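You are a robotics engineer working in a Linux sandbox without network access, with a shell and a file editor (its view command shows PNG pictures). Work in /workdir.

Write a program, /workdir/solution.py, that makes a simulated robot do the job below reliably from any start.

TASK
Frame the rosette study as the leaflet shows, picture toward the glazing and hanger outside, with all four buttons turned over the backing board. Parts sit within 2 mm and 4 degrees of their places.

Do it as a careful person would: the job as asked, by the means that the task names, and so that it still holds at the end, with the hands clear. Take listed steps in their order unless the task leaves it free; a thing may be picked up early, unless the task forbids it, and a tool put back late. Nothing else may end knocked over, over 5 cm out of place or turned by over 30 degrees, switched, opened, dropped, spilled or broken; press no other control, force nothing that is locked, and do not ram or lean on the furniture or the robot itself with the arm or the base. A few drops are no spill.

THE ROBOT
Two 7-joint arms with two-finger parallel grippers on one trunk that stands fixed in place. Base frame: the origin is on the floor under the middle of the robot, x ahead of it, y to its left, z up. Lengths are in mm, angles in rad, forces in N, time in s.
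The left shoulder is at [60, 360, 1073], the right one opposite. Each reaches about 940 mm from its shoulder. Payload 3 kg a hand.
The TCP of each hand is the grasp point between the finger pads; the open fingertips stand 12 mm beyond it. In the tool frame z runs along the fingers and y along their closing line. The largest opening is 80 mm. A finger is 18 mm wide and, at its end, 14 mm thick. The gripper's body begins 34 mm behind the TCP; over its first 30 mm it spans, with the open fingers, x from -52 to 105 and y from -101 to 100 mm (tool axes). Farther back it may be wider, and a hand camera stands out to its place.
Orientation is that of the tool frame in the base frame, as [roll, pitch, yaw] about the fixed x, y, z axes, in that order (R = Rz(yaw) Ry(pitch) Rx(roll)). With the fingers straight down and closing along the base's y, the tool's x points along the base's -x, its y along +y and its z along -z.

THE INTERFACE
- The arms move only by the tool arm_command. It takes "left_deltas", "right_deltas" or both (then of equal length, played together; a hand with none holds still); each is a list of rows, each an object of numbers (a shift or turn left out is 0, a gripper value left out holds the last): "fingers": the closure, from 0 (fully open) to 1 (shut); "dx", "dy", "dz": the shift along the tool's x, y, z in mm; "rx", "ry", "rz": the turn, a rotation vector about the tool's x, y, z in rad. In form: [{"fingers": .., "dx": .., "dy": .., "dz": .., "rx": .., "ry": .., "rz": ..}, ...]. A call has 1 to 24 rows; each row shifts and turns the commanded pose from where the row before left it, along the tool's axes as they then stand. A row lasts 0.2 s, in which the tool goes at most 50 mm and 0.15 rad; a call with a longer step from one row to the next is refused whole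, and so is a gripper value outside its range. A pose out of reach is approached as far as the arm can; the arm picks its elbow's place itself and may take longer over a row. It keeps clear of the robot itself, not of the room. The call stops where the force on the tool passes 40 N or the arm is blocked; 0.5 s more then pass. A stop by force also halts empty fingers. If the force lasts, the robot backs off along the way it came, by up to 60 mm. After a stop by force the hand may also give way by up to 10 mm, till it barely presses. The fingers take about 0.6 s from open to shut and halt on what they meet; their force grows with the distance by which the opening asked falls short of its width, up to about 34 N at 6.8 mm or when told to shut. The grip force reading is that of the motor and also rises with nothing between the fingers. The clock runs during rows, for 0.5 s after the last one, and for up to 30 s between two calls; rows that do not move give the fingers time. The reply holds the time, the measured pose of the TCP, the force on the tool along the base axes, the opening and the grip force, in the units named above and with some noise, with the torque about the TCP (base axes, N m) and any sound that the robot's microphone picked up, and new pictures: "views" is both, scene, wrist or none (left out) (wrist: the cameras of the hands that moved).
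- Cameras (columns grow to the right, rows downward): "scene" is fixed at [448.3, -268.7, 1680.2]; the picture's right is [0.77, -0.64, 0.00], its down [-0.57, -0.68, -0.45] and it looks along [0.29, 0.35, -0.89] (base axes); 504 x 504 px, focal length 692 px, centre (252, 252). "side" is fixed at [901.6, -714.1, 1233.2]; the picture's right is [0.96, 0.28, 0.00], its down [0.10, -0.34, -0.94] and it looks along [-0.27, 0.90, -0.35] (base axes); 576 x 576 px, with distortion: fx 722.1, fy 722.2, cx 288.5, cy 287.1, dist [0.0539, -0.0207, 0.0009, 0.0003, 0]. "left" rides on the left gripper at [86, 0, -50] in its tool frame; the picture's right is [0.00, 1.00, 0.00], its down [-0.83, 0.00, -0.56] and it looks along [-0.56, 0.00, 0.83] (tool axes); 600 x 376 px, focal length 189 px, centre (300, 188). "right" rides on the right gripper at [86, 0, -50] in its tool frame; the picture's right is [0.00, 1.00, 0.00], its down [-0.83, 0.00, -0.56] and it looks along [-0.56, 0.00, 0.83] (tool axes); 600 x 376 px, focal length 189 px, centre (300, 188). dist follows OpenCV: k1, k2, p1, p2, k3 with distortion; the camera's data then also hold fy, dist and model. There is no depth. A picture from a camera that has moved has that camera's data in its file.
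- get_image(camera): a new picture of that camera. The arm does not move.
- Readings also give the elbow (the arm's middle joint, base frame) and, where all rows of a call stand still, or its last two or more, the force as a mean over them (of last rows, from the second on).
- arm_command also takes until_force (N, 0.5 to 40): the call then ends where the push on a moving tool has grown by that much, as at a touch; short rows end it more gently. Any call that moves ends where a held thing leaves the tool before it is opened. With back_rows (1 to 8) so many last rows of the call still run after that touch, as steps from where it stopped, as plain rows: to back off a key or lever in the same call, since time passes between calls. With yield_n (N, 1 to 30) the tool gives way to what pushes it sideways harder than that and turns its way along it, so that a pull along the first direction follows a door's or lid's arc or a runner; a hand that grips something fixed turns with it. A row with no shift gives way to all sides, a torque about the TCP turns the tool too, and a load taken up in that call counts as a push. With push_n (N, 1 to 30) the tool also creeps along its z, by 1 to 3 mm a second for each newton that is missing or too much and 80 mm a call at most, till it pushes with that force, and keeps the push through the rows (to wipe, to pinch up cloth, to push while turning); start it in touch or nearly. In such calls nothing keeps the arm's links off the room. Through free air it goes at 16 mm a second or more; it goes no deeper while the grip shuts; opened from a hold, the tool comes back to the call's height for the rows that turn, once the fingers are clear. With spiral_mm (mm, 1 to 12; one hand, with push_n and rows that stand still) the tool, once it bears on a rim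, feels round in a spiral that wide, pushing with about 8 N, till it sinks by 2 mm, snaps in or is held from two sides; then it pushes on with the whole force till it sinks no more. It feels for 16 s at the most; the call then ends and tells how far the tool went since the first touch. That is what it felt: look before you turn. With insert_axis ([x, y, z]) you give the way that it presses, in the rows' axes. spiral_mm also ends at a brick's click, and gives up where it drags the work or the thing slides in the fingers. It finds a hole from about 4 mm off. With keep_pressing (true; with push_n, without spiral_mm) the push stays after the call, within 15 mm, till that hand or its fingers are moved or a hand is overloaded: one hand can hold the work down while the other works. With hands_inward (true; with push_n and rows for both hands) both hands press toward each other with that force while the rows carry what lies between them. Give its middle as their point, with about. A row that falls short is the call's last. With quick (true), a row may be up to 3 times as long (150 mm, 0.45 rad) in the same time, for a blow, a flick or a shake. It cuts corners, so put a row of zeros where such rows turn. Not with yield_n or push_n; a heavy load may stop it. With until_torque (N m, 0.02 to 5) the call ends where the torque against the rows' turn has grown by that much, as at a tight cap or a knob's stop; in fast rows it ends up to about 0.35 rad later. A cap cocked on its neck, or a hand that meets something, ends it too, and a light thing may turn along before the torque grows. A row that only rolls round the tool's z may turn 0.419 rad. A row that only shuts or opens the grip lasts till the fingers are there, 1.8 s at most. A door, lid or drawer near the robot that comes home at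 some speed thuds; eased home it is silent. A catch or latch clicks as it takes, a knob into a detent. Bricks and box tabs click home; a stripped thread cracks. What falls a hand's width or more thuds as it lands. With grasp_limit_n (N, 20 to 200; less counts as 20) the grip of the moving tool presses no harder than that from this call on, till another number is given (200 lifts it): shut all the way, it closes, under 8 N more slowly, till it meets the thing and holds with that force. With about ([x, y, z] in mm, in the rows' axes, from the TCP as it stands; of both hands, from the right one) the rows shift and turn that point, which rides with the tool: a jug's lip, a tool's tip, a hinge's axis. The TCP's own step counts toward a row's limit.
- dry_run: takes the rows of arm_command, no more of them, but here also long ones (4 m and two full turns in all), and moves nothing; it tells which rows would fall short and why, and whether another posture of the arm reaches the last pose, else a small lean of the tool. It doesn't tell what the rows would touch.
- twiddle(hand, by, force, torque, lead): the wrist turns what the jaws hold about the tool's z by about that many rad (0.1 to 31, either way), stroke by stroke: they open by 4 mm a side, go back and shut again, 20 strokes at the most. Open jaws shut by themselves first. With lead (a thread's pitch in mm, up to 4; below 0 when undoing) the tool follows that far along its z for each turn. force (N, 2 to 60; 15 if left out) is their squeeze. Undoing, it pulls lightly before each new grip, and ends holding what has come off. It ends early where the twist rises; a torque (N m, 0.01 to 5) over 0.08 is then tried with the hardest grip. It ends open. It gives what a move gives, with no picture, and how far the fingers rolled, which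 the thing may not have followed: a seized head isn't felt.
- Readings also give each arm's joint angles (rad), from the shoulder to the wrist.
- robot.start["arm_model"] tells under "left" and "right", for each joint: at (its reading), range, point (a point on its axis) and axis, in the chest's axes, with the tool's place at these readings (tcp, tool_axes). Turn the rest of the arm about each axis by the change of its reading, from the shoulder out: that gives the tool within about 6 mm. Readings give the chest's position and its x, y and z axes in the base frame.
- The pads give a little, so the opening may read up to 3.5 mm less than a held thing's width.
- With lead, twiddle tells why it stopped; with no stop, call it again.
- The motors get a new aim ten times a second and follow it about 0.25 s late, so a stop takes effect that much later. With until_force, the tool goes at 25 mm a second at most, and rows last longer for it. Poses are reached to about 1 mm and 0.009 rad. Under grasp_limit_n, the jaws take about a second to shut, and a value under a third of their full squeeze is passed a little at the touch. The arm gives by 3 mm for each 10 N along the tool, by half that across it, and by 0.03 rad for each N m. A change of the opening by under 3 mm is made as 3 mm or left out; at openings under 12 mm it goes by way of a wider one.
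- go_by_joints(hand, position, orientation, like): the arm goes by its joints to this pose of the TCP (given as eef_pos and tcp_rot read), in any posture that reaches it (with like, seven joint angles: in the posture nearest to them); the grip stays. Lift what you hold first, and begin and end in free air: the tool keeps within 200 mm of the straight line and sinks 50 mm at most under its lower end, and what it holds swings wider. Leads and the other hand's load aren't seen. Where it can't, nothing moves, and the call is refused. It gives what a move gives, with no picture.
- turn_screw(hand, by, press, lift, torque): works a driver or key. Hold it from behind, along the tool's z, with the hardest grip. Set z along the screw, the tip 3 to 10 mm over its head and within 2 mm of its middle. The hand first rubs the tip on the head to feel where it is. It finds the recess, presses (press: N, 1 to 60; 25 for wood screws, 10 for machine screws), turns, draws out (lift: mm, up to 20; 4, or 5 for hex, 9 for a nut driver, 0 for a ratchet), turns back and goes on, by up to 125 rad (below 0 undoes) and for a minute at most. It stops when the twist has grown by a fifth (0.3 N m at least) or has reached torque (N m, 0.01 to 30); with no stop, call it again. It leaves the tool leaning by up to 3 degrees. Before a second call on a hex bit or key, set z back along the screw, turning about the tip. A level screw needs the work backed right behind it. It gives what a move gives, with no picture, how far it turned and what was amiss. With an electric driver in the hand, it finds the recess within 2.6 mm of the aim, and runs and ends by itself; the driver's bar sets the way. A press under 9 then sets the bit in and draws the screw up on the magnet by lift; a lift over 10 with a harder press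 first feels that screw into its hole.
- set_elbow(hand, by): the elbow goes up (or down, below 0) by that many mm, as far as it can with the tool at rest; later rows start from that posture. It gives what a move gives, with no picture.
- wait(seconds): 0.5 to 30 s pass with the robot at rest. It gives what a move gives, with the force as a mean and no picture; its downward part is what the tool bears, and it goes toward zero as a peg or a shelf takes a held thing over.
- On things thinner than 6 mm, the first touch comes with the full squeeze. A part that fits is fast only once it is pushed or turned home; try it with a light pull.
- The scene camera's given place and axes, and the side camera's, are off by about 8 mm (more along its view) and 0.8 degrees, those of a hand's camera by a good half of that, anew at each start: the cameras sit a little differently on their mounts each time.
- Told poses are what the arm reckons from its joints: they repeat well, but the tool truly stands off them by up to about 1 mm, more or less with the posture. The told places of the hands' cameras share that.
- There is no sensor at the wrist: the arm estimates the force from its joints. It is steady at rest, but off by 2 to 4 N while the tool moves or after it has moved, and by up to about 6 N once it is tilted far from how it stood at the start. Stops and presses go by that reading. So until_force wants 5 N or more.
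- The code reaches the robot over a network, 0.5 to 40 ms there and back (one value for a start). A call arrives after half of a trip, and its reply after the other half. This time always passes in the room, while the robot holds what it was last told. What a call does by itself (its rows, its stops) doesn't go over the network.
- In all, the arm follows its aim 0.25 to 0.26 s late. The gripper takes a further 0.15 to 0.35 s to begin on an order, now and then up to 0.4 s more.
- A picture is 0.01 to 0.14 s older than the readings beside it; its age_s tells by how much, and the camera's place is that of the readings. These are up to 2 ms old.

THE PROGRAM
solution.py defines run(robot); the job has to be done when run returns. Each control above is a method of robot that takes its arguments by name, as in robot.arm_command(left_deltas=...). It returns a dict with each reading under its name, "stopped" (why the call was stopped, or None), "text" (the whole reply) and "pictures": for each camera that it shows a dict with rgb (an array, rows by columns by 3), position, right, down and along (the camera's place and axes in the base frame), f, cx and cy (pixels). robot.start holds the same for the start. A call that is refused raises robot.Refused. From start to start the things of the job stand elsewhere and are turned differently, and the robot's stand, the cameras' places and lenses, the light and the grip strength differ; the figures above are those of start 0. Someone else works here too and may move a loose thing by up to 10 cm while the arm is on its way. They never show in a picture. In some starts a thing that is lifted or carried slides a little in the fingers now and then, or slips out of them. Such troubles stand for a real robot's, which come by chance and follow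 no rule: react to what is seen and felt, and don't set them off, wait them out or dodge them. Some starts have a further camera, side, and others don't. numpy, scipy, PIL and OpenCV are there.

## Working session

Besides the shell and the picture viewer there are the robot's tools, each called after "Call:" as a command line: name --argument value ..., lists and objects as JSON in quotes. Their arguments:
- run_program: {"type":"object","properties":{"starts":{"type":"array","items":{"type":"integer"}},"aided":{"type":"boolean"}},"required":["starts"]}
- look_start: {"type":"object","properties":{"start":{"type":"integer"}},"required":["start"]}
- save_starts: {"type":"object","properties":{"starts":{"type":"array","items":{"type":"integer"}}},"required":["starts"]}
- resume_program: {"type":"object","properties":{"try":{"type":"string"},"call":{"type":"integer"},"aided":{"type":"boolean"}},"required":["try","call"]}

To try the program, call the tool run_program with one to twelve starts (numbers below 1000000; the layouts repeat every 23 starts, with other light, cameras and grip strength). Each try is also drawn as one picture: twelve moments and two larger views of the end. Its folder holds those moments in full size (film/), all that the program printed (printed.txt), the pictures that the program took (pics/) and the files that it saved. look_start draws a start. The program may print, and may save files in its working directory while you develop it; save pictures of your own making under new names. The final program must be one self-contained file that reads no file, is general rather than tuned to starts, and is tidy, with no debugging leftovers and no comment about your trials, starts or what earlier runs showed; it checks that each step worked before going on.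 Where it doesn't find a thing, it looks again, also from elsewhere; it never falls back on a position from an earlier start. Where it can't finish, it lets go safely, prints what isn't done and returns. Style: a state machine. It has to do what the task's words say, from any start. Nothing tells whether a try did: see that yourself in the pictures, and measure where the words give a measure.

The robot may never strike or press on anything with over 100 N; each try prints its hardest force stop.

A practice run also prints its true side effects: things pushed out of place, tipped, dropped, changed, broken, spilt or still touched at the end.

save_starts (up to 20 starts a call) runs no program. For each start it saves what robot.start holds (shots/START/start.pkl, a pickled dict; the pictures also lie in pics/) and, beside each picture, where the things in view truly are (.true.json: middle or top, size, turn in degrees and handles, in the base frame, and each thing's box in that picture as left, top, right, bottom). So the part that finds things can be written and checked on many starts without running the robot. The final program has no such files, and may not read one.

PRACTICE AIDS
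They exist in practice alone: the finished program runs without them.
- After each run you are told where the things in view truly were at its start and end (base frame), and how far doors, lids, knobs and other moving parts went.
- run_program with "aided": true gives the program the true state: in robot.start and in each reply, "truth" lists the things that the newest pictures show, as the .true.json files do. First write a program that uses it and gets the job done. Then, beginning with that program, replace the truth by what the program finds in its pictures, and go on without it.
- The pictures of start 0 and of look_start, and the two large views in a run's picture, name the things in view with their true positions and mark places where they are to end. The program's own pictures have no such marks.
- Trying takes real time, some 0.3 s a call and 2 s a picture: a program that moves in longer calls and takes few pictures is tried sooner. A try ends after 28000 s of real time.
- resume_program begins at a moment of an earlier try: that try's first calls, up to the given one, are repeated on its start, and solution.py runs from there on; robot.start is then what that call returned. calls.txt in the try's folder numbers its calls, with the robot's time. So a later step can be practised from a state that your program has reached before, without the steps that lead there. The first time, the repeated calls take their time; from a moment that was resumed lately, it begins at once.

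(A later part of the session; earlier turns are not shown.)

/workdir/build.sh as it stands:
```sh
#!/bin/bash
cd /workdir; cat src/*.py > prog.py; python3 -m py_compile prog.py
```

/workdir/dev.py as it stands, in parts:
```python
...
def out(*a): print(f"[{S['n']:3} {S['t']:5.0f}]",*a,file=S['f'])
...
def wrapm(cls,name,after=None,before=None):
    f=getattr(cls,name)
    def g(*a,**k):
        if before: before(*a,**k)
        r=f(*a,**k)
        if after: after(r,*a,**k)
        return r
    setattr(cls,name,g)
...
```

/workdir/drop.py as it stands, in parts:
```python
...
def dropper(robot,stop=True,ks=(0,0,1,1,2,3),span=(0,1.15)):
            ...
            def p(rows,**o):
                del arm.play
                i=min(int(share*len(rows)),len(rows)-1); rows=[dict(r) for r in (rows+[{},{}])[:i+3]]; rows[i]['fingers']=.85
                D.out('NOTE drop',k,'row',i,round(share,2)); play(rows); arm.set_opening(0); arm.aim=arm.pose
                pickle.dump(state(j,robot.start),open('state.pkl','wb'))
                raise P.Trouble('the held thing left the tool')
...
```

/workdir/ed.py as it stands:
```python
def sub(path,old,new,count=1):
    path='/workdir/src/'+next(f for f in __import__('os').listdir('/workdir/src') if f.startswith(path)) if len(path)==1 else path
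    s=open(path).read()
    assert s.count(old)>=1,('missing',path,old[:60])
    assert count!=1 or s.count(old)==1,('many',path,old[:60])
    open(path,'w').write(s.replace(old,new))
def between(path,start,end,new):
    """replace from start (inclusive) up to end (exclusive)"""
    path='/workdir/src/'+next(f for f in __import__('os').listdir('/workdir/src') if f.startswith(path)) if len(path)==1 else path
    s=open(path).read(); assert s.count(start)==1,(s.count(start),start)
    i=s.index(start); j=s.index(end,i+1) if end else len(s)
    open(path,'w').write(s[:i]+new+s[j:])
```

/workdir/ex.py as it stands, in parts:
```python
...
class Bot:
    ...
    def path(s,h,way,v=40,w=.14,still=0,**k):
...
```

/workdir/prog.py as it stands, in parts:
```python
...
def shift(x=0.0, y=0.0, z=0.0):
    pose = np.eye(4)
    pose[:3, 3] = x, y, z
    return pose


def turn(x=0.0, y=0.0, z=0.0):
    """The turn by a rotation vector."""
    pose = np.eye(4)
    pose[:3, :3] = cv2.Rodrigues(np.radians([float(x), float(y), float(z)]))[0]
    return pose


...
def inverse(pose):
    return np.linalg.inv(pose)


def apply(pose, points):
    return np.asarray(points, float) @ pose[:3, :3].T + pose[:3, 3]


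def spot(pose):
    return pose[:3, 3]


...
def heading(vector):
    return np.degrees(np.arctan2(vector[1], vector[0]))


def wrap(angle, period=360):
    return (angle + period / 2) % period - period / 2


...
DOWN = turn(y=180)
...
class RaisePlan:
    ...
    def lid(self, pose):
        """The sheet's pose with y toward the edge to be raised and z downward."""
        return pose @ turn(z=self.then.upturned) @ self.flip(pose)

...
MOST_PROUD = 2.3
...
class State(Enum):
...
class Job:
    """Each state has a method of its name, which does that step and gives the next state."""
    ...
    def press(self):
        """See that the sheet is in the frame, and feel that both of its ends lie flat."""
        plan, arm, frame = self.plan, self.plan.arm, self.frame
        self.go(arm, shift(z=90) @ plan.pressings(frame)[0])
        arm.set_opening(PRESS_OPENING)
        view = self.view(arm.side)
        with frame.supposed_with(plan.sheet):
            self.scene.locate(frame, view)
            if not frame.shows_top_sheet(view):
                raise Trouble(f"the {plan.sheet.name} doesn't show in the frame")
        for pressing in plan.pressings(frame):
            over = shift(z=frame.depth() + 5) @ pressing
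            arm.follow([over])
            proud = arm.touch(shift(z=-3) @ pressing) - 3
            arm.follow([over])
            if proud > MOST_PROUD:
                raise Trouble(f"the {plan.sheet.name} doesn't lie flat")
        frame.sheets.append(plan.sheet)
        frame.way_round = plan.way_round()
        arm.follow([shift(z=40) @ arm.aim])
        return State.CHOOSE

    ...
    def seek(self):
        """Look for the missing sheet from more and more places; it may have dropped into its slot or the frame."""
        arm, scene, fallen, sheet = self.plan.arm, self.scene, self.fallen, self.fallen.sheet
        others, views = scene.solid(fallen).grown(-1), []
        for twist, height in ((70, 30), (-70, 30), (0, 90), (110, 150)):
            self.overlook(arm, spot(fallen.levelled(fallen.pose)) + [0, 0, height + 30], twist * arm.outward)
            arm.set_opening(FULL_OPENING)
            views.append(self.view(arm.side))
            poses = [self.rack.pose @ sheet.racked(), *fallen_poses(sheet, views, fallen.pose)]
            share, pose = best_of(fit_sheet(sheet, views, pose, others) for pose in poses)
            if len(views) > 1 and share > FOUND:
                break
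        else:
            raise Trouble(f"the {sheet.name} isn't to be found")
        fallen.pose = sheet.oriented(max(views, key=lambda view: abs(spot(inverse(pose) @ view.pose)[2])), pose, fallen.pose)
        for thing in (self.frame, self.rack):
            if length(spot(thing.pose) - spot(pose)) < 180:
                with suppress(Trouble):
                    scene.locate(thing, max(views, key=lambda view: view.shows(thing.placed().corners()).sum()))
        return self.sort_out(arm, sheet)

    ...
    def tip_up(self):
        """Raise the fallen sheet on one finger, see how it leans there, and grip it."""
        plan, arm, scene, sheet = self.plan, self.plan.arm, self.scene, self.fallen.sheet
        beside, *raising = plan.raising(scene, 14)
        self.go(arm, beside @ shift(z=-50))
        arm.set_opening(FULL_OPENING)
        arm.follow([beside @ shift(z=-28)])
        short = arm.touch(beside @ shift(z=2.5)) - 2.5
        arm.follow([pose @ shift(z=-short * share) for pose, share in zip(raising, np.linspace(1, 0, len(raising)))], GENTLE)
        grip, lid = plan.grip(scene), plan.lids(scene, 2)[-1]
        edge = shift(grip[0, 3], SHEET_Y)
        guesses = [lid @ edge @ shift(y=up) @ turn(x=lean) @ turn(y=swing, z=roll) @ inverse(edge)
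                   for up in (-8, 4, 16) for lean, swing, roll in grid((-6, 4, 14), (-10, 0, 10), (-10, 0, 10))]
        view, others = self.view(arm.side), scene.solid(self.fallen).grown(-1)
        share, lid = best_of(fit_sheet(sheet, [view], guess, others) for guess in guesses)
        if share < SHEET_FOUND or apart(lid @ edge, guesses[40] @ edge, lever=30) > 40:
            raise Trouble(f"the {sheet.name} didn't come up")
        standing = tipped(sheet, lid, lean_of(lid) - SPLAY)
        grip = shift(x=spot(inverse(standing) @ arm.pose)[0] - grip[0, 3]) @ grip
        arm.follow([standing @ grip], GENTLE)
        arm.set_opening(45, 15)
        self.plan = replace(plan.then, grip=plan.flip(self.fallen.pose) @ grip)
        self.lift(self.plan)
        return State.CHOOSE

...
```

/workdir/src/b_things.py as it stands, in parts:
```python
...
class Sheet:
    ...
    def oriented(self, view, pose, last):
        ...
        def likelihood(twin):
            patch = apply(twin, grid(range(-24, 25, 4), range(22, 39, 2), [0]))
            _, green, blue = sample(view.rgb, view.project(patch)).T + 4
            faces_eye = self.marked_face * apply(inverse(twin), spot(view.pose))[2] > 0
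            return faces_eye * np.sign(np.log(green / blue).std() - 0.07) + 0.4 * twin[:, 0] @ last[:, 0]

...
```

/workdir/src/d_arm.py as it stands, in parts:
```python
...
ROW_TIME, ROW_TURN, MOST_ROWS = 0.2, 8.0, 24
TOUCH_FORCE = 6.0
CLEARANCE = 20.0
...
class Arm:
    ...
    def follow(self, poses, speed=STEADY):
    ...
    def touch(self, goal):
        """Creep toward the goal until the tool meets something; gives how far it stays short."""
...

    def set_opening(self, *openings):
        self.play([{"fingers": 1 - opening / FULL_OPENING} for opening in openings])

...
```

Call:
run_program --starts '[33,11,37,38,39,17,18,20,21,22]' --aided true

```text
start 33: the program ran to its end; ended at 355 s after 237 calls; force stops 0; side effects: none; picture: runs/023_start33/film.png
truly, at the start (base frame, mm): picture frame middle [487.0, -285.0, 769.0], turned -99.0 degrees; glazing pane middle [428.0, -594.0, 821.0], turned -84.0 degrees; window mount middle [465.0, -590.0, 821.0], turned -84.0 degrees; rosette study middle [499.0, -586.0, 821.0], turned -84.0 degrees; backing board middle [536.0, -582.0, 821.0], turned -84.0 degrees; right turn button middle [483.0, -373.0, 782.0], turned to 0.0 degrees (shut 0.0, open 90.0); front turn button middle [421.0, -284.0, 782.0], turned to 0.0 degrees (shut 0.0, open 90.0); framing leaflet middle [714.0, -261.0, 893.0], turned -91.0 degrees; back turn button middle [554.0, -285.0, 782.0], turned to 0.0 degrees (shut 0.0, open 90.0); left turn button middle [491.0, -196.0, 782.0], turned to 0.0 degrees (shut 0.0, open 90.0); framing rack middle [487.0, -587.0, 797.0], turned -84.0 degrees
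truly, at the end (base frame, mm): picture frame middle [487.0, -286.0, 769.0], turned -99.0 degrees; glazing pane middle [486.0, -285.0, 768.0], turned 81.0 degrees; window mount middle [487.0, -286.0, 771.0], turned 80.0 degrees; rosette study middle [487.0, -287.0, 773.0], turned 80.0 degrees; backing board middle [487.0, -286.0, 777.0], turned 80.0 degrees; back turn button middle [542.0, -295.0, 782.0], turned to 89.2 degrees (shut 0.0, open 90.0); front turn button middle [432.0, -276.0, 782.0], turned to 91.3 degrees (shut 0.0, open 90.0); left turn button middle [500.0, -209.0, 782.0], turned to 90.5 degrees (shut 0.0, open 90.0); right turn button middle [474.0, -363.0, 782.0], turned to 90.0 degrees (shut 0.0, open 90.0); framing leaflet middle [714.0, -261.0, 893.0], turned -91.0 degrees; brush drawer middle [546.0, -210.0, 648.0], slid to 0.0 (shut 0.0, open 300.0); framing rack middle [493.0, -586.0, 797.0], turned -84.0 degrees
truly, parts that move: right turn button turns from 0 (shut) to 90 (open) degrees: 0 at the start, 0 to 90 on the way, 90 at the end; front turn button turns from 0 (shut) to 90 (open) degrees: 0 at the start, 0 to 91.3 on the way, 91.3 at the end; back turn button turns from 0 (shut) to 90 (open) degrees: 0 at the start, 0 to 89.2 on the way, 89.2 at the end; left turn button turns from 0 (shut) to 90 (open) degrees: 0 at the start, 0 to 90.5 on the way, 90.5 at the end; brush drawer slides from 0 (shut) to 300 (open) mm: 0 at the start, 0 to 0 on the way, 0 at the end; mixing flap turns from 0 (shut) to 180 (open) degrees: 180 at the start, 180 to 180 on the way, 180 at the end

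start 11: the program ran to its end; ended at 347 s after 240 calls; force stops 0; side effects: none; picture: runs/023_start11/film.png
truly, at the start (base frame, mm): picture frame middle [489.0, -255.0, 769.0], turned -179.0 degrees; glazing pane middle [444.0, -521.0, 821.0], turned -123.0 degrees; window mount middle [475.0, -541.0, 821.0], turned -123.0 degrees; rosette study middle [504.0, -560.0, 821.0], turned -123.0 degrees; backing board middle [535.0, -580.0, 821.0], turned -123.0 degrees; framing rack middle [494.0, -553.0, 797.0], turned -123.0 degrees; back turn button middle [500.0, -321.0, 782.0], turned to 0.0 degrees (shut 0.0, open 90.0); right turn button middle [401.0, -267.0, 782.0], turned to 0.0 degrees (shut 0.0, open 90.0); front turn button middle [478.0, -190.0, 782.0], turned to 0.0 degrees (shut 0.0, open 90.0); left turn button middle [577.0, -243.0, 782.0], turned to 0.0 degrees (shut 0.0, open 90.0); framing leaflet middle [715.0, -256.0, 893.0], turned -90.0 degrees
truly, at the end (base frame, mm): picture frame middle [491.0, -263.0, 769.0], turned -176.0 degrees; glazing pane middle [491.0, -263.0, 768.0], turned -177.0 degrees; window mount middle [490.0, -263.0, 771.0], turned -176.0 degrees; rosette study middle [491.0, -263.0, 773.0], turned -176.0 degrees; backing board middle [491.0, -263.0, 777.0], turned -176.0 degrees; back turn button middle [494.0, -319.0, 782.0], turned to 89.2 degrees (shut 0.0, open 90.0); front turn button middle [487.0, -207.0, 782.0], turned to 89.1 degrees (shut 0.0, open 90.0); left turn button middle [569.0, -258.0, 782.0], turned to 89.0 degrees (shut 0.0, open 90.0); right turn button middle [413.0, -268.0, 782.0], turned to 89.9 degrees (shut 0.0, open 90.0); framing leaflet middle [715.0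, -256.0, 893.0], turned -90.0 degrees; brush drawer middle [546.0, -210.0, 648.0], slid to 0.0 (shut 0.0, open 300.0); framing rack middle [496.0, -554.0, 797.0], turned -125.0 degrees
truly, parts that move: back turn button turns from 0 (shut) to 90 (open) degrees: 0 at the start, 0 to 89.2 on the way, 89.2 at the end; right turn button turns from 0 (shut) to 90 (open) degrees: 0 at the start, 0 to 90 on the way, 89.9 at the end; front turn button turns from 0 (shut) to 90 (open) degrees: 0 at the start, 0 to 89.1 on the way, 89.1 at the end; left turn button turns from 0 (shut) to 90 (open) degrees: 0 at the start, 0 to 89 on the way, 89 at the end; brush drawer slides from 0 (shut) to 300 (open) mm: 0 at the start, 0 to 0 on the way, 0 at the end; mixing flap turns from 0 (shut) to 180 (open) degrees: 180 at the start, 180 to 180 on the way, 180 at the end

start 37: the program ran to its end; ended at 361 s after 241 calls; force stops 0; side effects: none; picture: runs/023_start37/film.png
truly, at the start (base frame, mm): picture frame middle [658.0, 21.0, 769.0], turned 53.0 degrees; glazing pane middle [802.0, -177.0, 821.0], turned -19.0 degrees; window mount middle [814.0, -142.0, 821.0], turned -19.0 degrees; rosette study middle [825.0, -109.0, 821.0], turned -19.0 degrees; backing board middle [838.0, -74.0, 821.0], turned -19.0 degrees; framing leaflet middle [765.0, 253.0, 893.0], turned -44.0 degrees; back turn button middle [600.0, 53.0, 782.0], turned to 0.0 degrees (shut 0.0, open 90.0); right turn button middle [703.0, 98.0, 782.0], turned to 0.0 degrees (shut 0.0, open 90.0); left turn button middle [613.0, -55.0, 782.0], turned to 0.0 degrees (shut 0.0, open 90.0); front turn button middle [717.0, -10.0, 782.0], turned to 0.0 degrees (shut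 0.0, open 90.0); brush drawer middle [605.0, 167.0, 648.0], slid to 0.0 (shut 0.0, open 300.0); framing rack middle [821.0, -121.0, 797.0], turned -19.0 degrees
truly, at the end (base frame, mm): picture frame middle [658.0, 25.0, 769.0], turned 50.0 degrees; glazing pane middle [658.0, 26.0, 768.0], turned 50.0 degrees; window mount middle [657.0, 25.0, 771.0], turned 50.0 degrees; rosette study middle [657.0, 25.0, 773.0], turned 50.0 degrees; backing board middle [657.0, 25.0, 777.0], turned 50.0 degrees; back turn button middle [615.0, 60.0, 782.0], turned to 91.1 degrees (shut 0.0, open 90.0); front turn button middle [701.0, -11.0, 782.0], turned to 89.6 degrees (shut 0.0, open 90.0); right turn button middle [708.0, 85.0, 782.0], turned to 89.1 degrees (shut 0.0, open 90.0); left turn button middle [608.0, -36.0, 782.0], turned to 90.2 degrees (shut 0.0, open 90.0); framing leaflet middle [765.0, 253.0, 893.0], turned -44.0 degrees; framing rack middle [823.0, -116.0, 797.0], turned -20.0 degrees; brush drawer middle [605.0, 167.0, 648.0], slid to 0.0 (shut 0.0, open 300.0); flower painting middle [1034.0, 87.0, 761.0], its own corners [[921.0, 90.0, 762.0], [1047.0, -22.0, 763.0], [1145.0, 85.0, 762.0], [1025.0, 198.0, 762.0]], 100% lying open
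truly, parts that move: back turn button turns from 0 (shut) to 90 (open) degrees: 0 at the start, 0 to 92 on the way, 91.1 at the end; right turn button turns from 0 (shut) to 90 (open) degrees: 0 at the start, 0 to 89.1 on the way, 89.1 at the end; left turn button turns from 0 (shut) to 90 (open) degrees: 0 at the start, 0 to 90.2 on the way, 90.2 at the end; front turn button turns from 0 (shut) to 90 (open) degrees: 0 at the start, 0 to 89.6 on the way, 89.6 at the end; brush drawer slides from 0 (shut) to 300 (open) mm: 0 at the start, 0 to 0 on the way, 0 at the end; mixing flap turns from 0 (shut) to 180 (open) degrees: 180 at the start, 180 to 180 on the way, 180 at the end

start 38: the program ran to its end; ended at 407 s after 286 calls; force stops 0; side effects: none; picture: runs/023_start38/film.png
truly, at the start (base frame, mm): picture frame middle [570.0, 173.0, 769.0], turned 34.0 degrees; glazing pane middle [735.0, -60.0, 821.0], turned -75.0 degrees; window mount middle [771.0, -50.0, 821.0], turned -75.0 degrees; rosette study middle [804.0, -41.0, 821.0], turned -75.0 degrees; backing board middle [840.0, -32.0, 821.0], turned -75.0 degrees; back turn button middle [525.0, 222.0, 782.0], turned to 0.0 degrees (shut 0.0, open 90.0); right turn button middle [637.0, 230.0, 782.0], turned to 0.0 degrees (shut 0.0, open 90.0); framing leaflet middle [756.0, 325.0, 893.0], turned -45.0 degrees; left turn button middle [503.0, 115.0, 782.0], turned to 0.0 degrees (shut 0.0, open 90.0); front turn button middle [616.0, 124.0, 782.0], turned to 0.0 degrees (shut 0.0, open 90.0); framing rack middle [792.0, -45.0, 797.0], turned -75.0 degrees
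truly, at the end (base frame, mm): picture frame middle [561.0, 170.0, 769.0], turned 36.0 degrees; glazing pane middle [561.0, 170.0, 768.0], turned -144.0 degrees; window mount middle [562.0, 170.0, 771.0], turned -144.0 degrees; rosette study middle [562.0, 170.0, 773.0], turned 36.0 degrees; backing board middle [561.0, 171.0, 777.0], turned 36.0 degrees; back turn button middle [528.0, 216.0, 782.0], turned to 89.8 degrees (shut 0.0, open 90.0); front turn button middle [595.0, 125.0, 782.0], turned to 89.3 degrees (shut 0.0, open 90.0); left turn button middle [498.0, 124.0, 782.0], turned to 90.4 degrees (shut 0.0, open 90.0); right turn button middle [624.0, 216.0, 782.0], turned to 90.2 degrees (shut 0.0, open 90.0); framing leaflet middle [756.0, 325.0, 893.0], turned -45.0 degrees; brush drawer middle [605.0, 238.0, 648.0], slid to 0.0 (shut 0.0, open 300.0); framing rack middle [792.0, -46.0, 797.0], turned -76.0 degrees
truly, parts that move: back turn button turns from 0 (shut) to 90 (open) degrees: 0 at the start, 0 to 89.8 on the way, 89.8 at the end; right turn button turns from 0 (shut) to 90 (open) degrees: 0 at the start, 0 to 90.2 on the way, 90.2 at the end; left turn button turns from 0 (shut) to 90 (open) degrees: 0 at the start, 0 to 90.4 on the way, 90.4 at the end; front turn button turns from 0 (shut) to 90 (open) degrees: 0 at the start, 0 to 89.3 on the way, 89.3 at the end; brush drawer slides from 0 (shut) to 300 (open) mm: 0 at the start, 0 to 0 on the way, 0 at the end; mixing flap turns from 0 (shut) to 180 (open) degrees: 180 at the start, 180 to 180 on the way, 180 at the end

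start 39: the program ran to its end; ended at 303 s after 208 calls; force stops 0; side effects: none; picture: runs/023_start39/film.png
truly, at the start (base frame, mm): picture frame middle [507.0, 163.0, 769.0], turned -88.0 degrees; glazing pane middle [497.0, -145.0, 821.0], turned -79.0 degrees; window mount middle [533.0, -137.0, 821.0], turned -79.0 degrees; rosette study middle [567.0, -131.0, 821.0], turned -79.0 degrees; backing board middle [603.0, -123.0, 821.0], turned -79.0 degrees; back turn button middle [572.0, 175.0, 782.0], turned to 0.0 degrees (shut 0.0, open 90.0); right turn button middle [519.0, 75.0, 782.0], turned to 0.0 degrees (shut 0.0, open 90.0); front turn button middle [441.0, 151.0, 782.0], turned to 0.0 degrees (shut 0.0, open 90.0); left turn button middle [494.0, 251.0, 782.0], turned to 0.0 degrees (shut 0.0, open 90.0); framing leaflet middle [762.0, 191.0, 893.0], turned -88.0 degrees; blank sheet middle [530.0, -360.0, 760.0], its own corners [[449.0, -283.0, 761.0], [461.0, -448.0, 761.0], [611.0, -437.0, 761.0], [599.0, -272.0, 761.0]], 100% lying open; framing rack middle [555.0, -133.0, 797.0], turned -79.0 degrees; paper towel middle [770.0, -295.0, 760.0], its own corners [[717.0, -214.0, 761.0], [690.0, -351.0, 760.0], [823.0, -377.0, 760.0], [849.0, -239.0, 761.0]], 100% lying open; mixing flap middle [790.0, -365.0, 772.0], turned to 180.0 degrees (shut 0.0, open 180.0); bronze pan middle [861.0, -275.0, 767.0], turned -90.0 degrees; copper pan middle [861.0, -291.0, 767.0], turned -90.0 degrees
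truly, at the end (base frame, mm): picture frame middle [509.0, 162.0, 769.0], turned -85.0 degrees; glazing pane middle [509.0, 162.0, 768.0], turned -85.0 degrees; window mount middle [508.0, 162.0, 771.0], turned -85.0 degrees; rosette study middle [508.0, 162.0, 773.0], turned -85.0 degrees; backing board middle [508.0, 161.0, 777.0], turned -85.0 degrees; front turn button middle [453.0, 157.0, 782.0], turned to 90.1 degrees (shut 0.0, open 90.0); back turn button middle [564.0, 167.0, 782.0], turned to 88.7 degrees (shut 0.0, open 90.0); left turn button middle [502.0, 239.0, 782.0], turned to 90.3 degrees (shut 0.0, open 90.0); right turn button middle [515.0, 84.0, 782.0], turned to 89.8 degrees (shut 0.0, open 90.0); framing leaflet middle [762.0, 191.0, 893.0], turned -88.0 degrees; brush drawer middle [596.0, 240.0, 648.0], slid to 0.0 (shut 0.0, open 300.0); framing rack middle [553.0, -134.0, 797.0], turned -78.0 degrees
truly, parts that move: back turn button turns from 0 (shut) to 90 (open) degrees: 0 at the start, 0 to 88.7 on the way, 88.7 at the end; right turn button turns from 0 (shut) to 90 (open) degrees: 0 at the start, 0 to 89.8 on the way, 89.8 at the end; front turn button turns from 0 (shut) to 90 (open) degrees: 0 at the start, 0 to 90.1 on the way, 90.1 at the end; left turn button turns from 0 (shut) to 90 (open) degrees: 0 at the start, 0 to 90.3 on the way, 90.3 at the end; mixing flap turns from 0 (shut) to 180 (open) degrees: 180 at the start, 180 to 180 on the way, 180 at the end; brush drawer slides from 0 (shut) to 300 (open) mm: 0 at the start, 0 to 0 on the way, 0 at the end

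start 17: the program ran to its end; ended at 328 s after 228 calls; force stops 0; side effects: none; picture: runs/023_start17/film.png
truly, at the start (base frame, mm): picture frame middle [566.0, 183.0, 769.0], turned 99.0 degrees; glazing pane middle [757.0, -63.0, 821.0], turned -52.0 degrees; window mount middle [786.0, -39.0, 821.0], turned -52.0 degrees; rosette study middle [813.0, -18.0, 821.0], turned -52.0 degrees; backing board middle [843.0, 5.0, 821.0], turned -52.0 degrees; framing leaflet middle [756.0, 325.0, 893.0], turned -45.0 degrees; right turn button middle [543.0, 269.0, 782.0], turned to 0.0 degrees (shut 0.0, open 90.0); front turn button middle [630.0, 203.0, 782.0], turned to 0.0 degrees (shut 0.0, open 90.0); back turn button middle [503.0, 163.0, 782.0], turned to 0.0 degrees (shut 0.0, open 90.0); left turn button middle [590.0, 98.0, 782.0], turned to 0.0 degrees (shut 0.0, open 90.0); framing rack middle [804.0, -26.0, 797.0], turned -52.0 degrees; brush drawer middle [605.0, 238.0, 648.0], slid to 0.0 (shut 0.0, open 300.0)
truly, at the end (base frame, mm): picture frame middle [562.0, 173.0, 769.0], turned 99.0 degrees; glazing pane middle [562.0, 173.0, 768.0], turned -81.0 degrees; window mount middle [561.0, 174.0, 771.0], turned -81.0 degrees; rosette study middle [561.0, 174.0, 773.0], turned -81.0 degrees; backing board middle [561.0, 174.0, 777.0], turned -81.0 degrees; front turn button middle [617.0, 182.0, 782.0], turned to 90.6 degrees (shut 0.0, open 90.0); back turn button middle [506.0, 165.0, 782.0], turned to 90.5 degrees (shut 0.0, open 90.0); left turn button middle [574.0, 96.0, 782.0], turned to 89.7 degrees (shut 0.0, open 90.0); right turn button middle [550.0, 250.0, 782.0], turned to 91.1 degrees (shut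 0.0, open 90.0); framing leaflet middle [756.0, 325.0, 893.0], turned -45.0 degrees; brush drawer middle [605.0, 238.0, 648.0], slid to 0.0 (shut 0.0, open 300.0); framing rack middle [805.0, -23.0, 797.0], turned -52.0 degrees
truly, parts that move: right turn button turns from 0 (shut) to 90 (open) degrees: 0 at the start, 0 to 91.1 on the way, 91.1 at the end; front turn button turns from 0 (shut) to 90 (open) degrees: 0 at the start, 0 to 90.6 on the way, 90.6 at the end; back turn button turns from 0 (shut) to 90 (open) degrees: 0 at the start, 0 to 90.8 on the way, 90.5 at the end; left turn button turns from 0 (shut) to 90 (open) degrees: 0 at the start, 0 to 89.7 on the way, 89.7 at the end; brush drawer slides from 0 (shut) to 300 (open) mm: 0 at the start, 0 to 0 on the way, 0 at the end

start 18: the program ran to its end; ended at 354 s after 249 calls; force stops 0; side effects: none; picture: runs/023_start18/film.png
truly, at the start (base frame, mm): picture frame middle [580.0, -10.0, 769.0], turned 152.0 degrees; glazing pane middle [735.0, -247.0, 821.0], turned -27.0 degrees; window mount middle [752.0, -214.0, 821.0], turned -27.0 degrees; rosette study middle [768.0, -183.0, 821.0], turned -27.0 degrees; backing board middle [785.0, -150.0, 821.0], turned -27.0 degrees; right turn button middle [498.0, 22.0, 782.0], turned to 0.0 degrees (shut 0.0, open 90.0); front turn button middle [602.0, 53.0, 782.0], turned to 0.0 degrees (shut 0.0, open 90.0); back turn button middle [558.0, -73.0, 782.0], turned to 0.0 degrees (shut 0.0, open 90.0); framing leaflet middle [730.0, 151.0, 893.0], turned -45.0 degrees; left turn button middle [663.0, -42.0, 782.0], turned to 0.0 degrees (shut 0.0, open 90.0); framing rack middle [762.0, -194.0, 797.0],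 turned -27.0 degrees; brush drawer middle [570.0, 61.0, 648.0], slid to 0.0 (shut 0.0, open 300.0)
truly, at the end (base frame, mm): picture frame middle [588.0, -7.0, 769.0], turned 150.0 degrees; glazing pane middle [587.0, -7.0, 768.0], turned -30.0 degrees; window mount middle [587.0, -8.0, 771.0], turned -30.0 degrees; rosette study middle [587.0, -8.0, 773.0], turned -30.0 degrees; backing board middle [587.0, -8.0, 777.0], turned -30.0 degrees; back turn button middle [560.0, -56.0, 782.0], turned to 90.1 degrees (shut 0.0, open 90.0); front turn button middle [615.0, 41.0, 782.0], turned to 88.2 degrees (shut 0.0, open 90.0); left turn button middle [655.0, -46.0, 782.0], turned to 89.3 degrees (shut 0.0, open 90.0); right turn button middle [520.0, 32.0, 782.0], turned to 89.8 degrees (shut 0.0, open 90.0); framing leaflet middle [730.0, 151.0, 893.0], turned -45.0 degrees; framing rack middle [762.0, -195.0, 797.0], turned -27.0 degrees; brush drawer middle [570.0, 61.0, 648.0], slid to 0.0 (shut 0.0, open 300.0); small watercolour block cover middle [387.0, 798.0, 872.0], turned to -0.0 degrees (shut 0.0, open 180.0); small watercolour block middle [389.0, 799.0, 865.0], turned -53.0 degrees
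truly, parts that move: right turn button turns from 0 (shut) to 90 (open) degrees: 0 at the start, 0 to 89.8 on the way, 89.8 at the end; front turn button turns from 0 (shut) to 90 (open) degrees: 0 at the start, 0 to 88.2 on the way, 88.2 at the end; back turn button turns from 0 (shut) to 90 (open) degrees: 0 at the start, 0 to 90.1 on the way, 90.1 at the end; left turn button turns from 0 (shut) to 90 (open) degrees: 0 at the start, 0 to 89.3 on the way, 89.3 at the end; brush drawer slides from 0 (shut) to 300 (open) mm: 0 at the start, 0 to 0 on the way, 0 at the end; small watercolour block cover turns from 0 (shut) to 180 (open) degrees: -0 at the start, -0 to -0 on the way, -0 at the end

start 20: the program ran to its end; ended at 384 s after 257 calls; force stops 0; side effects: none; picture: runs/023_start20/film.png
truly, at the start (base frame, mm): picture frame middle [622.0, 64.0, 769.0], turned -66.0 degrees; glazing pane middle [803.0, -182.0, 821.0], turned -41.0 degrees; window mount middle [828.0, -154.0, 821.0], turned -41.0 degrees; rosette study middle [851.0, -128.0, 821.0], turned -41.0 degrees; backing board middle [875.0, -100.0, 821.0], turned -41.0 degrees; left turn button middle [578.0, 140.0, 782.0], turned to 0.0 degrees (shut 0.0, open 90.0); back turn button middle [679.0, 99.0, 782.0], turned to 0.0 degrees (shut 0.0, open 90.0); front turn button middle [566.0, 28.0, 782.0], turned to 0.0 degrees (shut 0.0, open 90.0); framing leaflet middle [827.0, 184.0, 893.0], turned -45.0 degrees; right turn button middle [667.0, -13.0, 782.0], turned to 0.0 degrees (shut 0.0, open 90.0); brush drawer middle [676.0, 96.0, 648.0], slid to 0.0 (shut 0.0, open 300.0)
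truly, at the end (base frame, mm): picture frame middle [608.0, 46.0, 769.0], turned -64.0 degrees; glazing pane middle [608.0, 47.0, 768.0], turned 116.0 degrees; window mount middle [609.0, 46.0, 771.0], turned 116.0 degrees; rosette study middle [609.0, 46.0, 773.0], turned 116.0 degrees; backing board middle [609.0, 47.0, 777.0], turned 116.0 degrees; back turn button middle [659.0, 71.0, 782.0], turned to 90.3 degrees (shut 0.0, open 90.0); front turn button middle [558.0, 22.0, 782.0], turned to 89.9 degrees (shut 0.0, open 90.0); right turn button middle [642.0, -24.0, 782.0], turned to 88.6 degrees (shut 0.0, open 90.0); left turn button middle [574.0, 117.0, 782.0], turned to 89.2 degrees (shut 0.0, open 90.0); framing leaflet middle [827.0, 184.0, 893.0], turned -45.0 degrees; brush drawer middle [676.0, 96.0, 648.0], slid to 0.0 (shut 0.0, open 300.0); framing rack middle [845.0, -135.0, 797.0], turned -41.0 degrees; small watercolour block middle [495.0, 835.0, 865.0], turned -53.0 degrees
truly, parts that move: left turn button turns from 0 (shut) to 90 (open) degrees: 0 at the start, 0 to 89.2 on the way, 89.2 at the end; back turn button turns from 0 (shut) to 90 (open) degrees: 0 at the start, 0 to 90.3 on the way, 90.3 at the end; front turn button turns from 0 (shut) to 90 (open) degrees: 0 at the start, 0 to 90 on the way, 89.9 at the end; right turn button turns from 0 (shut) to 90 (open) degrees: 0 at the start, 0 to 88.6 on the way, 88.6 at the end; brush drawer slides from 0 (shut) to 300 (open) mm: 0 at the start, 0 to 0 on the way, 0 at the end; small watercolour block cover turns from 0 (shut) to 180 (open) degrees: -0 at the start, -0 to -0 on the way, -0 at the end; mixing flap turns from 0 (shut) to 180 (open) degrees: 180 at the start, 180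 to 180 on the way, 180 at the end

start 21: the program ran to its end; ended at 367 s after 254 calls; force stops 0; side effects: none; picture: runs/023_start21/film.png
truly, at the start (base frame, mm): picture frame middle [633.0, 118.0, 769.0], turned 163.0 degrees; glazing pane middle [750.0, -79.0, 821.0], turned -63.0 degrees; window mount middle [783.0, -62.0, 821.0], turned -63.0 degrees; rosette study middle [814.0, -46.0, 821.0], turned -63.0 degrees; backing board middle [847.0, -29.0, 821.0], turned -63.0 degrees; right turn button middle [546.0, 135.0, 782.0], turned to 0.0 degrees (shut 0.0, open 90.0); front turn button middle [643.0, 184.0, 782.0], turned to 0.0 degrees (shut 0.0, open 90.0); framing leaflet middle [756.0, 325.0, 893.0], turned -45.0 degrees; back turn button middle [623.0, 52.0, 782.0], turned to 0.0 degrees (shut 0.0, open 90.0); left turn button middle [720.0, 102.0, 782.0], turned to 0.0 degrees (shut 0.0, open 90.0); brush drawer middle [605.0, 237.0, 648.0], slid to 0.0 (shut 0.0, open 300.0); framing rack middle [803.0, -52.0, 797.0], turned -63.0 degrees
truly, at the end (base frame, mm): picture frame middle [622.0, 130.0, 769.0], turned 163.0 degrees; glazing pane middle [622.0, 129.0, 768.0], turned -17.0 degrees; window mount middle [622.0, 130.0, 771.0], turned -17.0 degrees; rosette study middle [621.0, 130.0, 773.0], turned -17.0 degrees; backing board middle [622.0, 130.0, 777.0], turned -17.0 degrees; front turn button middle [638.0, 184.0, 782.0], turned to 89.6 degrees (shut 0.0, open 90.0); back turn button middle [606.0, 76.0, 782.0], turned to 89.8 degrees (shut 0.0, open 90.0); right turn button middle [547.0, 152.0, 782.0], turned to 88.9 degrees (shut 0.0, open 90.0); left turn button middle [697.0, 107.0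, 782.0], turned to 91.0 degrees (shut 0.0, open 90.0); framing leaflet middle [756.0, 325.0, 893.0], turned -45.0 degrees; framing rack middle [804.0, -48.0, 797.0], turned -62.0 degrees; brush drawer middle [605.0, 237.0, 648.0], slid to 0.0 (shut 0.0, open 300.0)
truly, parts that move: right turn button turns from 0 (shut) to 90 (open) degrees: 0 at the start, 0 to 88.9 on the way, 88.9 at the end; front turn button turns from 0 (shut) to 90 (open) degrees: 0 at the start, 0 to 89.6 on the way, 89.6 at the end; back turn button turns from 0 (shut) to 90 (open) degrees: 0 at the start, 0 to 89.8 on the way, 89.8 at the end; left turn button turns from 0 (shut) to 90 (open) degrees: 0 at the start, 0 to 91 on the way, 91 at the end; brush drawer slides from 0 (shut) to 300 (open) mm: 0 at the start, 0 to 0 on the way, 0 at the end; mixing flap turns from 0 (shut) to 180 (open) degrees: 180 at the start, 180 to 180 on the way, 180 at the end

start 22: the program ran to its end; ended at 386 s after 260 calls; force stops 0; side effects: none; picture: runs/023_start22/film.png
truly, at the start (base frame, mm): picture frame middle [736.0, 130.0, 769.0], turned -112.0 degrees; glazing pane middle [710.0, -114.0, 821.0], turned -105.0 degrees; window mount middle [746.0, -123.0, 821.0], turned -105.0 degrees; rosette study middle [780.0, -132.0, 821.0], turned -105.0 degrees; backing board middle [815.0, -142.0, 821.0], turned -105.0 degrees; front turn button middle [671.0, 145.0, 782.0], turned to 0.0 degrees (shut 0.0, open 90.0); left turn button middle [759.0, 215.0, 782.0], turned to 0.0 degrees (shut 0.0, open 90.0); blank sheet middle [730.0, -360.0, 760.0], its own corners [[649.0, -283.0, 761.0], [661.0, -448.0, 761.0], [811.0, -437.0, 761.0], [799.0, -272.0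, 761.0]], 100% lying open; framing rack middle [768.0, -129.0, 797.0], turned -105.0 degrees; right turn button middle [713.0, 45.0, 782.0], turned to 0.0 degrees (shut 0.0, open 90.0); back turn button middle [801.0, 115.0, 782.0], turned to 0.0 degrees (shut 0.0, open 90.0); framing leaflet middle [965.0, 195.0, 893.0], turned -90.0 degrees
truly, at the end (base frame, mm): picture frame middle [739.0, 128.0, 769.0], turned -113.0 degrees; glazing pane middle [740.0, 127.0, 768.0], turned -112.0 degrees; window mount middle [740.0, 128.0, 771.0], turned -113.0 degrees; rosette study middle [740.0, 127.0, 773.0], turned -113.0 degrees; backing board middle [740.0, 128.0, 777.0], turned -113.0 degrees; back turn button middle [791.0, 106.0, 782.0], turned to 89.8 degrees (shut 0.0, open 90.0); front turn button middle [688.0, 150.0, 782.0], turned to 89.4 degrees (shut 0.0, open 90.0); right turn button middle [709.0, 56.0, 782.0], turned to 88.1 degrees (shut 0.0, open 90.0); left turn button middle [770.0, 200.0, 782.0], turned to 90.9 degrees (shut 0.0, open 90.0); framing leaflet middle [965.0, 195.0, 893.0], turned -90.0 degrees; framing rack middle [770.0, -131.0, 797.0], turned -105.0 degrees; brush drawer middle [796.0, 240.0, 648.0], slid to 0.0 (shut 0.0, open 300.0); flower painting middle [1043.0, -120.0, 761.0], its own corners [[964.0, -38.0, 762.0], [975.0, -206.0, 763.0], [1120.0, -200.0, 762.0], [1114.0, -35.0, 762.0]], 100% lying open
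truly, parts that move: front turn button turns from 0 (shut) to 90 (open) degrees: 0 at the start, 0 to 89.4 on the way, 89.4 at the end; left turn button turns from 0 (shut) to 90 (open) degrees: 0 at the start, 0 to 90.9 on the way, 90.9 at the end; right turn button turns from 0 (shut) to 90 (open) degrees: 0 at the start, 0 to 88.1 on the way, 88.1 at the end; back turn button turns from 0 (shut) to 90 (open) degrees: 0 at the start, 0 to 89.8 on the way, 89.8 at the end; brush drawer slides from 0 (shut) to 300 (open) mm: 0 at the start, 0 to 0 on the way, 0 at the end; mixing flap turns from 0 (shut) to 180 (open) degrees: 180 at the start, 180 to 180 on the way, 180 at the end
```

```bash
cd /workdir && cp -r src src_v3 && python3 sm.py 023 | cut -c1-200
```

```text
023_start11: [ 0.6 0.6 5.5 0.3 -0.5 0.1]
  #18 pane r u42 g0 h180 T0.4 L-0.2,-1.6,0.1 P3.1 P3.1
  #52 mount r u42 g0 h180 T1.3 L-2.9,-3.3,0.1 T2.1 L-2.,-2.8,0.1
  #86 NOTE unwind right [-1.524, -0.36, 2.002, 2.662, 0.391, 0.438, 0.105] P3.1 P3.0
  #99 study r u42 g0 h180 T1.0 L-0.6,-2.6,0.4 P3.4 P3.0
  #129 board r u42 g0 h180 T0.8 L-0.7,-2.6,0.3 P3.2 P3.2 rB1 rB3 rB2
  #199 DRAG picture frame right by [-38.6  10.4] h[-75.   0.] rB0
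  #222 DRAG picture frame right by [37.4 -9.1] h[75.   0.1]
  [240   347] real 598s cpu 33s {'frame': 0.74, 'rack': 0.8, 'sheet': 0.75}
023_start17: [-2.3 -1.4 -4.3 -0.2 0.8 -0.4]
  #18 pane l u-42 g-15 h180 T0.2 L0.1,-1.9,0.7 P3.8 P3.8
  #52 mount l u-42 g-15 h180 T2.1 L-0.6,-1.9,0.5 P3.7 P3.6
  #86 study l u-42 g-15 h180 T5.2 L3.,-1.8,3.2 T2.4 L0.4,-2.8,0.8 P3.9 P4.0
  #130 board l u-42 g-15 h180 T5.4 L1.5,-5.2,0.5 P3.9 P4.1 lB2 lB1 lB0
  #200 DRAG picture frame left by [-14.1 -14.1] h[-0. 53.] lB3
  [228   328] real 593s cpu 38s {'frame': 0.72, 'rack': 0.72, 'sheet': 0.57}
023_start18: [-3.6 -2.3 -5.2 0.4 0.5 0.1]
  #18 pane r u-42 g0 h180
  #23 pane r u-42 g0 h180 T0.2 L-0.9,-1.9,0.3 P3.2 P3.2
  #57 mount r u-42 g0 h180 T6.7 L-6.2,-2.3,4. T2.2 L-0.1,-2.5,0.1 P3.2 P3.2
  #102 study r u-42 g0 h180 T0.9 L1.,-3.7,0.3 P3.2 P3.2
  #136 board r u-42 g0 h180 T1.6 L0.8,-2.9,0.1 P3.3 P3.1 rB0 rB1
  #195 DRAG picture frame right by [-58.  -15.5] h[ 0.1 53. ] rB2 rB3
  #232 DRAG picture frame right by [58.2 17.5] h[  0.4 -53. ]
  [249   354] real 643s cpu 40s {'frame': 0.73, 'rack': 0.77, 'sheet': 0.49}
023_start20: [-7.4 -2.3 4.8 -0.4 0.5 -0.4]
  #18 pane r u-42 g-15 h0
  #23 pane r u-42 g-15 h0 T0.5 L-0.3,-1.9,0.3 P3.1 P3.0
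  #58 mount r u-42 g-15 h0 T0.9 L-0.2,-3.1,0.9 P2.6 P3.2
  #90 study r u-42 g-15 h0 T5.8 L0.4,-1.8,0.4 P3.2 P3.3
  #125 DRAG framing rack right by [-34.6 -20. ] h[-40.  -72.7]
  #137 board r u-42 g-15 h0 T0.5 L-3.4,-3.1,2.2 T0.6 L1.2,-2.2,0.7 P3.0 P3.1 rB2 rB0 rB1
  #216 DRAG picture frame right by [-14.1 -14.1] h[-0. 53.] rB3
  #241 DRAG framing rack right by [37.  23.3] h[-40.  -72.7]
  [257   384] real 679s cpu 43s {'frame': 0.71, 'rack': 0.73, 'sheet': 0.55}
023_start21: [ 0.3 1.6 -6.1 -0.1 -0.1 -0.3]
  #18 pane l u-42 g-15 h180 T0.7 L0.4,-1.8,0.2 P3.4 P3.4
  #52 mount l u-42 g-15 h180 T8.7 L0.6,-4.6,0.1 P3.5 P3.5
  #85 study l u-42 g-15 h180 T4.0 L-0.4,-4.1,0.4 P3.7 P3.7
  #119 DRAG framing rack left by [-40.   0.] h[-40.  -72.5]
  #130 board l u-42 g-15 h180 T1.3 L1.1,-3.3,-0. P3.6 P3.9 lB0 lB1 lB3
  #201 DRAG picture frame left by [-20.   0.] h[75.   0.3] lB2
  #223 DRAG framing rack left by [41.5 -0.9] h[-40.  -72.5]
  #237 NOTE buttons read [89.2 90.  76.  90.2] lB2
  [254   367] real 617s cpu 38s {'frame': 0.75, 'rack': 0.77, 'sheet': 0.73}
023_start22: [-1.1 4.4 -8.1 0.2 -0.1 -0.1]
  #18 pane l u-42 g-15 h180 T0.5 L0.5,-1.8,0.4 P4.0 P3.8
  #52 DRAG picture frame left by [-52. -30.] h[-13.  66.] [-2.4 -3.3 5. 0. -0.3 0.3]
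  #79 mount r u42 g-15 h180 T2.1 L-0.3,-2.3,0.6 P3.6 P3.5
  #113 study r u42 g-15 h180 T1.9 L0.7,-2.5,1. P3.4 P3.6
  #147 board r u42 g-15 h180 T6.0 L4.2,-1.3,2.7 T2.1 L-1.4,-3.2,0.7 P3.4 P3.6 rB2 rB1 lB0 lB3
  #242 DRAG picture frame left by [43.5 39.7] h[-0.1 53. ]
  [260   386] real 673s cpu 61s {'frame': 0.77, 'rack': 0.75, 'sheet': 0.61}
023_start33: [-0.9 -0.8 -0.6 -0. -0.1 -0.1]
  #18 pane r u-42 g0 h0 T0.6 L0.3,-1.5,0.3 P3.1 P2.9
  #54 mount r u-42 g0 h0 T1.0 L1.2,-3.1,0.3 P3.2 P3.5
  #89 study r u-42 g0 h0 T0.8 L1.2,-2.5,0.5 P3.8 P3.7
  #124 board r u-42 g0 h0 T0.8 L0.3,-3.7,0.3 P3.3 P3.1 rB0 rB2 rB1
  #195 DRAG picture frame right by [-34.6  20. ] h[ 0.2 53. ] rB3
  #219 DRAG picture frame right by [ 33.2 -19.2] h[  0.3 -53. ]
  [237   355] real 626s cpu 33s {'frame': 0.82, 'rack': 0.8, 'sheet': 0.71}
023_start37: [ 3.8 -6.4 -0.1 -0.2 0.2 0.2]
  #18 pane r u-42 g-15 h0 T0.3 L0.1,-1.7,0.4 P3.2 P3.4
  #53 mount r u-42 g-15 h0 T1.3 L0.9,-2.8,0.4 P3.3 P3.5
  #87 study r u-42 g-15 h0 T1.4 L0.3,-1.9,0.7 P3.6 P3.4
  #120 board r u-42 g-15 h0 T1.2 L1.2,-3.3,0.4 P3.4 P3.3 rB1 rB2
  #179 DRAG picture frame right by [-60.   0.] h[ 0.1 53. ] rB3 rB0
  #214 DRAG picture frame right by [56.8 -1.2] h[ 0.1 53. ] rB1
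  [241   361] real 655s cpu 38s {'frame': 0.75, 'rack': 0.75, 'sheet': 0.78}
023_start38: [ 1.1 -1.5 -7.5 -0.3 -0.1 0.6]
  #18 pane r u42 g-15 h180
  #22 pane r u42 g-15 h180 T0.9 L-0.6,-1.6,0.2 P3.5 P3.6
  #56 mount r u42 g-15 h180 T0.8 L0.,-3.3,0.3 P3.5 P3.4
  #90 DRAG framing rack right by [-38.6  10.4] h[-40.  -72.7] [-1.6 -2.8 1.1 -0.5 0.2 -0.1]
  #117 study l u-42 g-15 h0 T1.6 L-0.7,-3.8,0.6 P3.6 P3.6
  #151 board l u-42 g-15 h0 T5.0 L-4.1,-1.1,2.6 T1.3 L1.3,-2.8,0.4 P3.2 P3.4 lB3 lB1 lB2
  #233 DRAG picture frame left by [  0. -60.] h[  0.2 -53. ] lB0
  #257 DRAG framing rack left by [ 40.  -11.6] h[-40.  -72.7]
  #269 DRAG picture frame left by [ 3.5 62.8] h[  0.2 -53. ]
  [286   407] real 698s cpu 49s {'frame': 0.82, 'rack': 0.68, 'sheet': 0.68}
023_start39: [-1.4 -2.7 3. 0. 0.3 -0.1]
  #18 pane r u42 g0 h180 T0.1 L-0.4,-1.7,0.4 P3.2 P3.3
  #52 mount r u42 g0 h180 T1.2 L-1.,-3.7,0.1 P3.1 P3.1
  #86 study r u42 g0 h180 T1.0 L-0.4,-3.7,0.5 P3.5 P3.5
  #120 board r u42 g0 h180 T1.8 L-0.2,-2.8,0.3 P3.2 P3.4 rB1 rB2 rB0 rB3
  [208   303] real 532s cpu 33s {'frame': 0.78, 'rack': 0.7, 'sheet': 0.66}
```

```bash
cd /workdir && grep -n "turned\|buttons read" runs/023_start21/out.txt | cut -c1-150; python3 - <<'E'
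from ed import *
sub('b',"""+ 0.4 * twin[:, 0] @ last[:, 0]""","""+ 0.2 * np.sum(twin[:3, :3] * last[:3, :3])""")
sub('d','''    def set_opening(self''','''    def feel(self, pose, way, leeway):
        """How far before this pose the tool meets something; a touch sooner than the leeway is tried again."""
        for _ in range(3):
            early = self.touch(shift(*TOUCH_DEPTH * way) @ pose) - TOUCH_DEPTH
            if early < leeway:
                break
        return early

    def set_opening(self''')
sub('d',"TOUCH_FORCE = 6.0","TOUCH_FORCE, TOUCH_DEPTH = 6.0, 3.0")
sub('g',"proud = arm.touch(shift(z=-3) @ pressing) - 3","proud = arm.feel(pressing, DOWN[:3, 2], MOST_PROUD)")
sub('g',"short = arm.touch(beside @ shift(z=2.5)) - 2.5","short = arm.feel(beside, beside[:3, 2], 3)")
E
./build.sh
cat >> drop.py <<'E'
def tracer(P,D):
    tip=P.Job.tip_up
    def t(j):
        arm=j.plan.arm; follow=arm.follow; name=j.fallen.sheet.name; lid=j.plan.lid(j.fallen.pose)
        base=P.shift(*P.spot(lid)[:2],760)@P.turn(z=P.heading(lid[:,0]))
        def show(tag):
            j.robot.get_image(camera=arm.side); q=D.T[name]
            c=P.apply(P.inverse(base),q['centre']); tipp=max((P.apply(P.inverse(base)@arm.pose,[0,s*40,12.4]) for s in(-1,1)),key=lambda p:-p[2])
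            return f"{c.round().astype(int).tolist()} y{P.wrap(q['yaw']-P.heading(lid[:,0]),180):.0f} t{q['tilt']} f{tipp[1:].round().astype(int).tolist()}".replace(', ',',')
        def f(poses,*a):
            if len(poses)!=14 or not a or a[0]!=P.GENTLE: return follow(poses,*a)
            o=[show(0)]
            for part in (poses[:1],poses[1:3],poses[3:6],poses[6:10],poses[10:]): follow(part,*a); o.append(show(1))
            D.out('NOTE tr',' | '.join(o))
        arm.follow=f
        try: return tip(j)
        finally: del arm.follow
    P.Job.tip_up=t
def trial(robot,troubles=5,trace=True,**k):
    h=dropper(robot,stop=False,**k)
    def hook(P,D):
        h(P,D); P.MOST_TROUBLES=troubles
        if trace: tracer(P,D)
        press=P.Job.press
        def pr(j):
            s=press(j)
            return P.State.FINISH if j.planner.failures.total() else s
        P.Job.press=pr; P.Job.finish=lambda j: None
        D.wrapm(P.Job,'sort_out',before=lambda j,a,s: D.out('NOTE lies rack',P.apply(P.inverse(j.rack.pose),P.spot(j.fallen.pose)).round(),'frame',P.apply(P.inverse(j.frame.pose),P.spot(j.fallen.pose)).round()))
    D.run(robot,hook)
E
cat > solution.py <<'E'
import sys; sys.path.insert(0,'/workdir')
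import drop
def run(robot): drop.trial(robot,span=(0,.4),ks=(0,0,0,1,1,2,2,3))
E
```

```text
59:[130   196]   turned [0. 0. 0. 0.] [0.0, 0.0, 0.0, 0.0]
78:[176   263]   turned [88.8  0.   0.   0. ] [88.9, 0.0, 0.0, 0.0]
82:[189   283]   turned [88.8 90.   0.   0. ] [88.9, 89.8, 0.0, 0.0]
86:[201   299]   turned [88.8 90.   0.  90.2] [88.9, 89.8, 0.0, 89.6]
90:[211   312]   turned [89.2 90.   0.  90.2] [88.9, 89.8, 0.0, 89.6]
95:[223   328]   turned [89.2 90.  88.6 90.2] [88.9, 89.8, 88.3, 89.6]
99:[234   342]   turned [89.2 90.  88.6 90.2] [88.9, 89.8, 88.3, 89.6]
102:[237   347] NOTE buttons read [89.2 90.  76.  90.2]
106:[249   362]   turned [89.2 90.  91.2 90.2] [88.9, 89.8, 91.0, 89.6]
```

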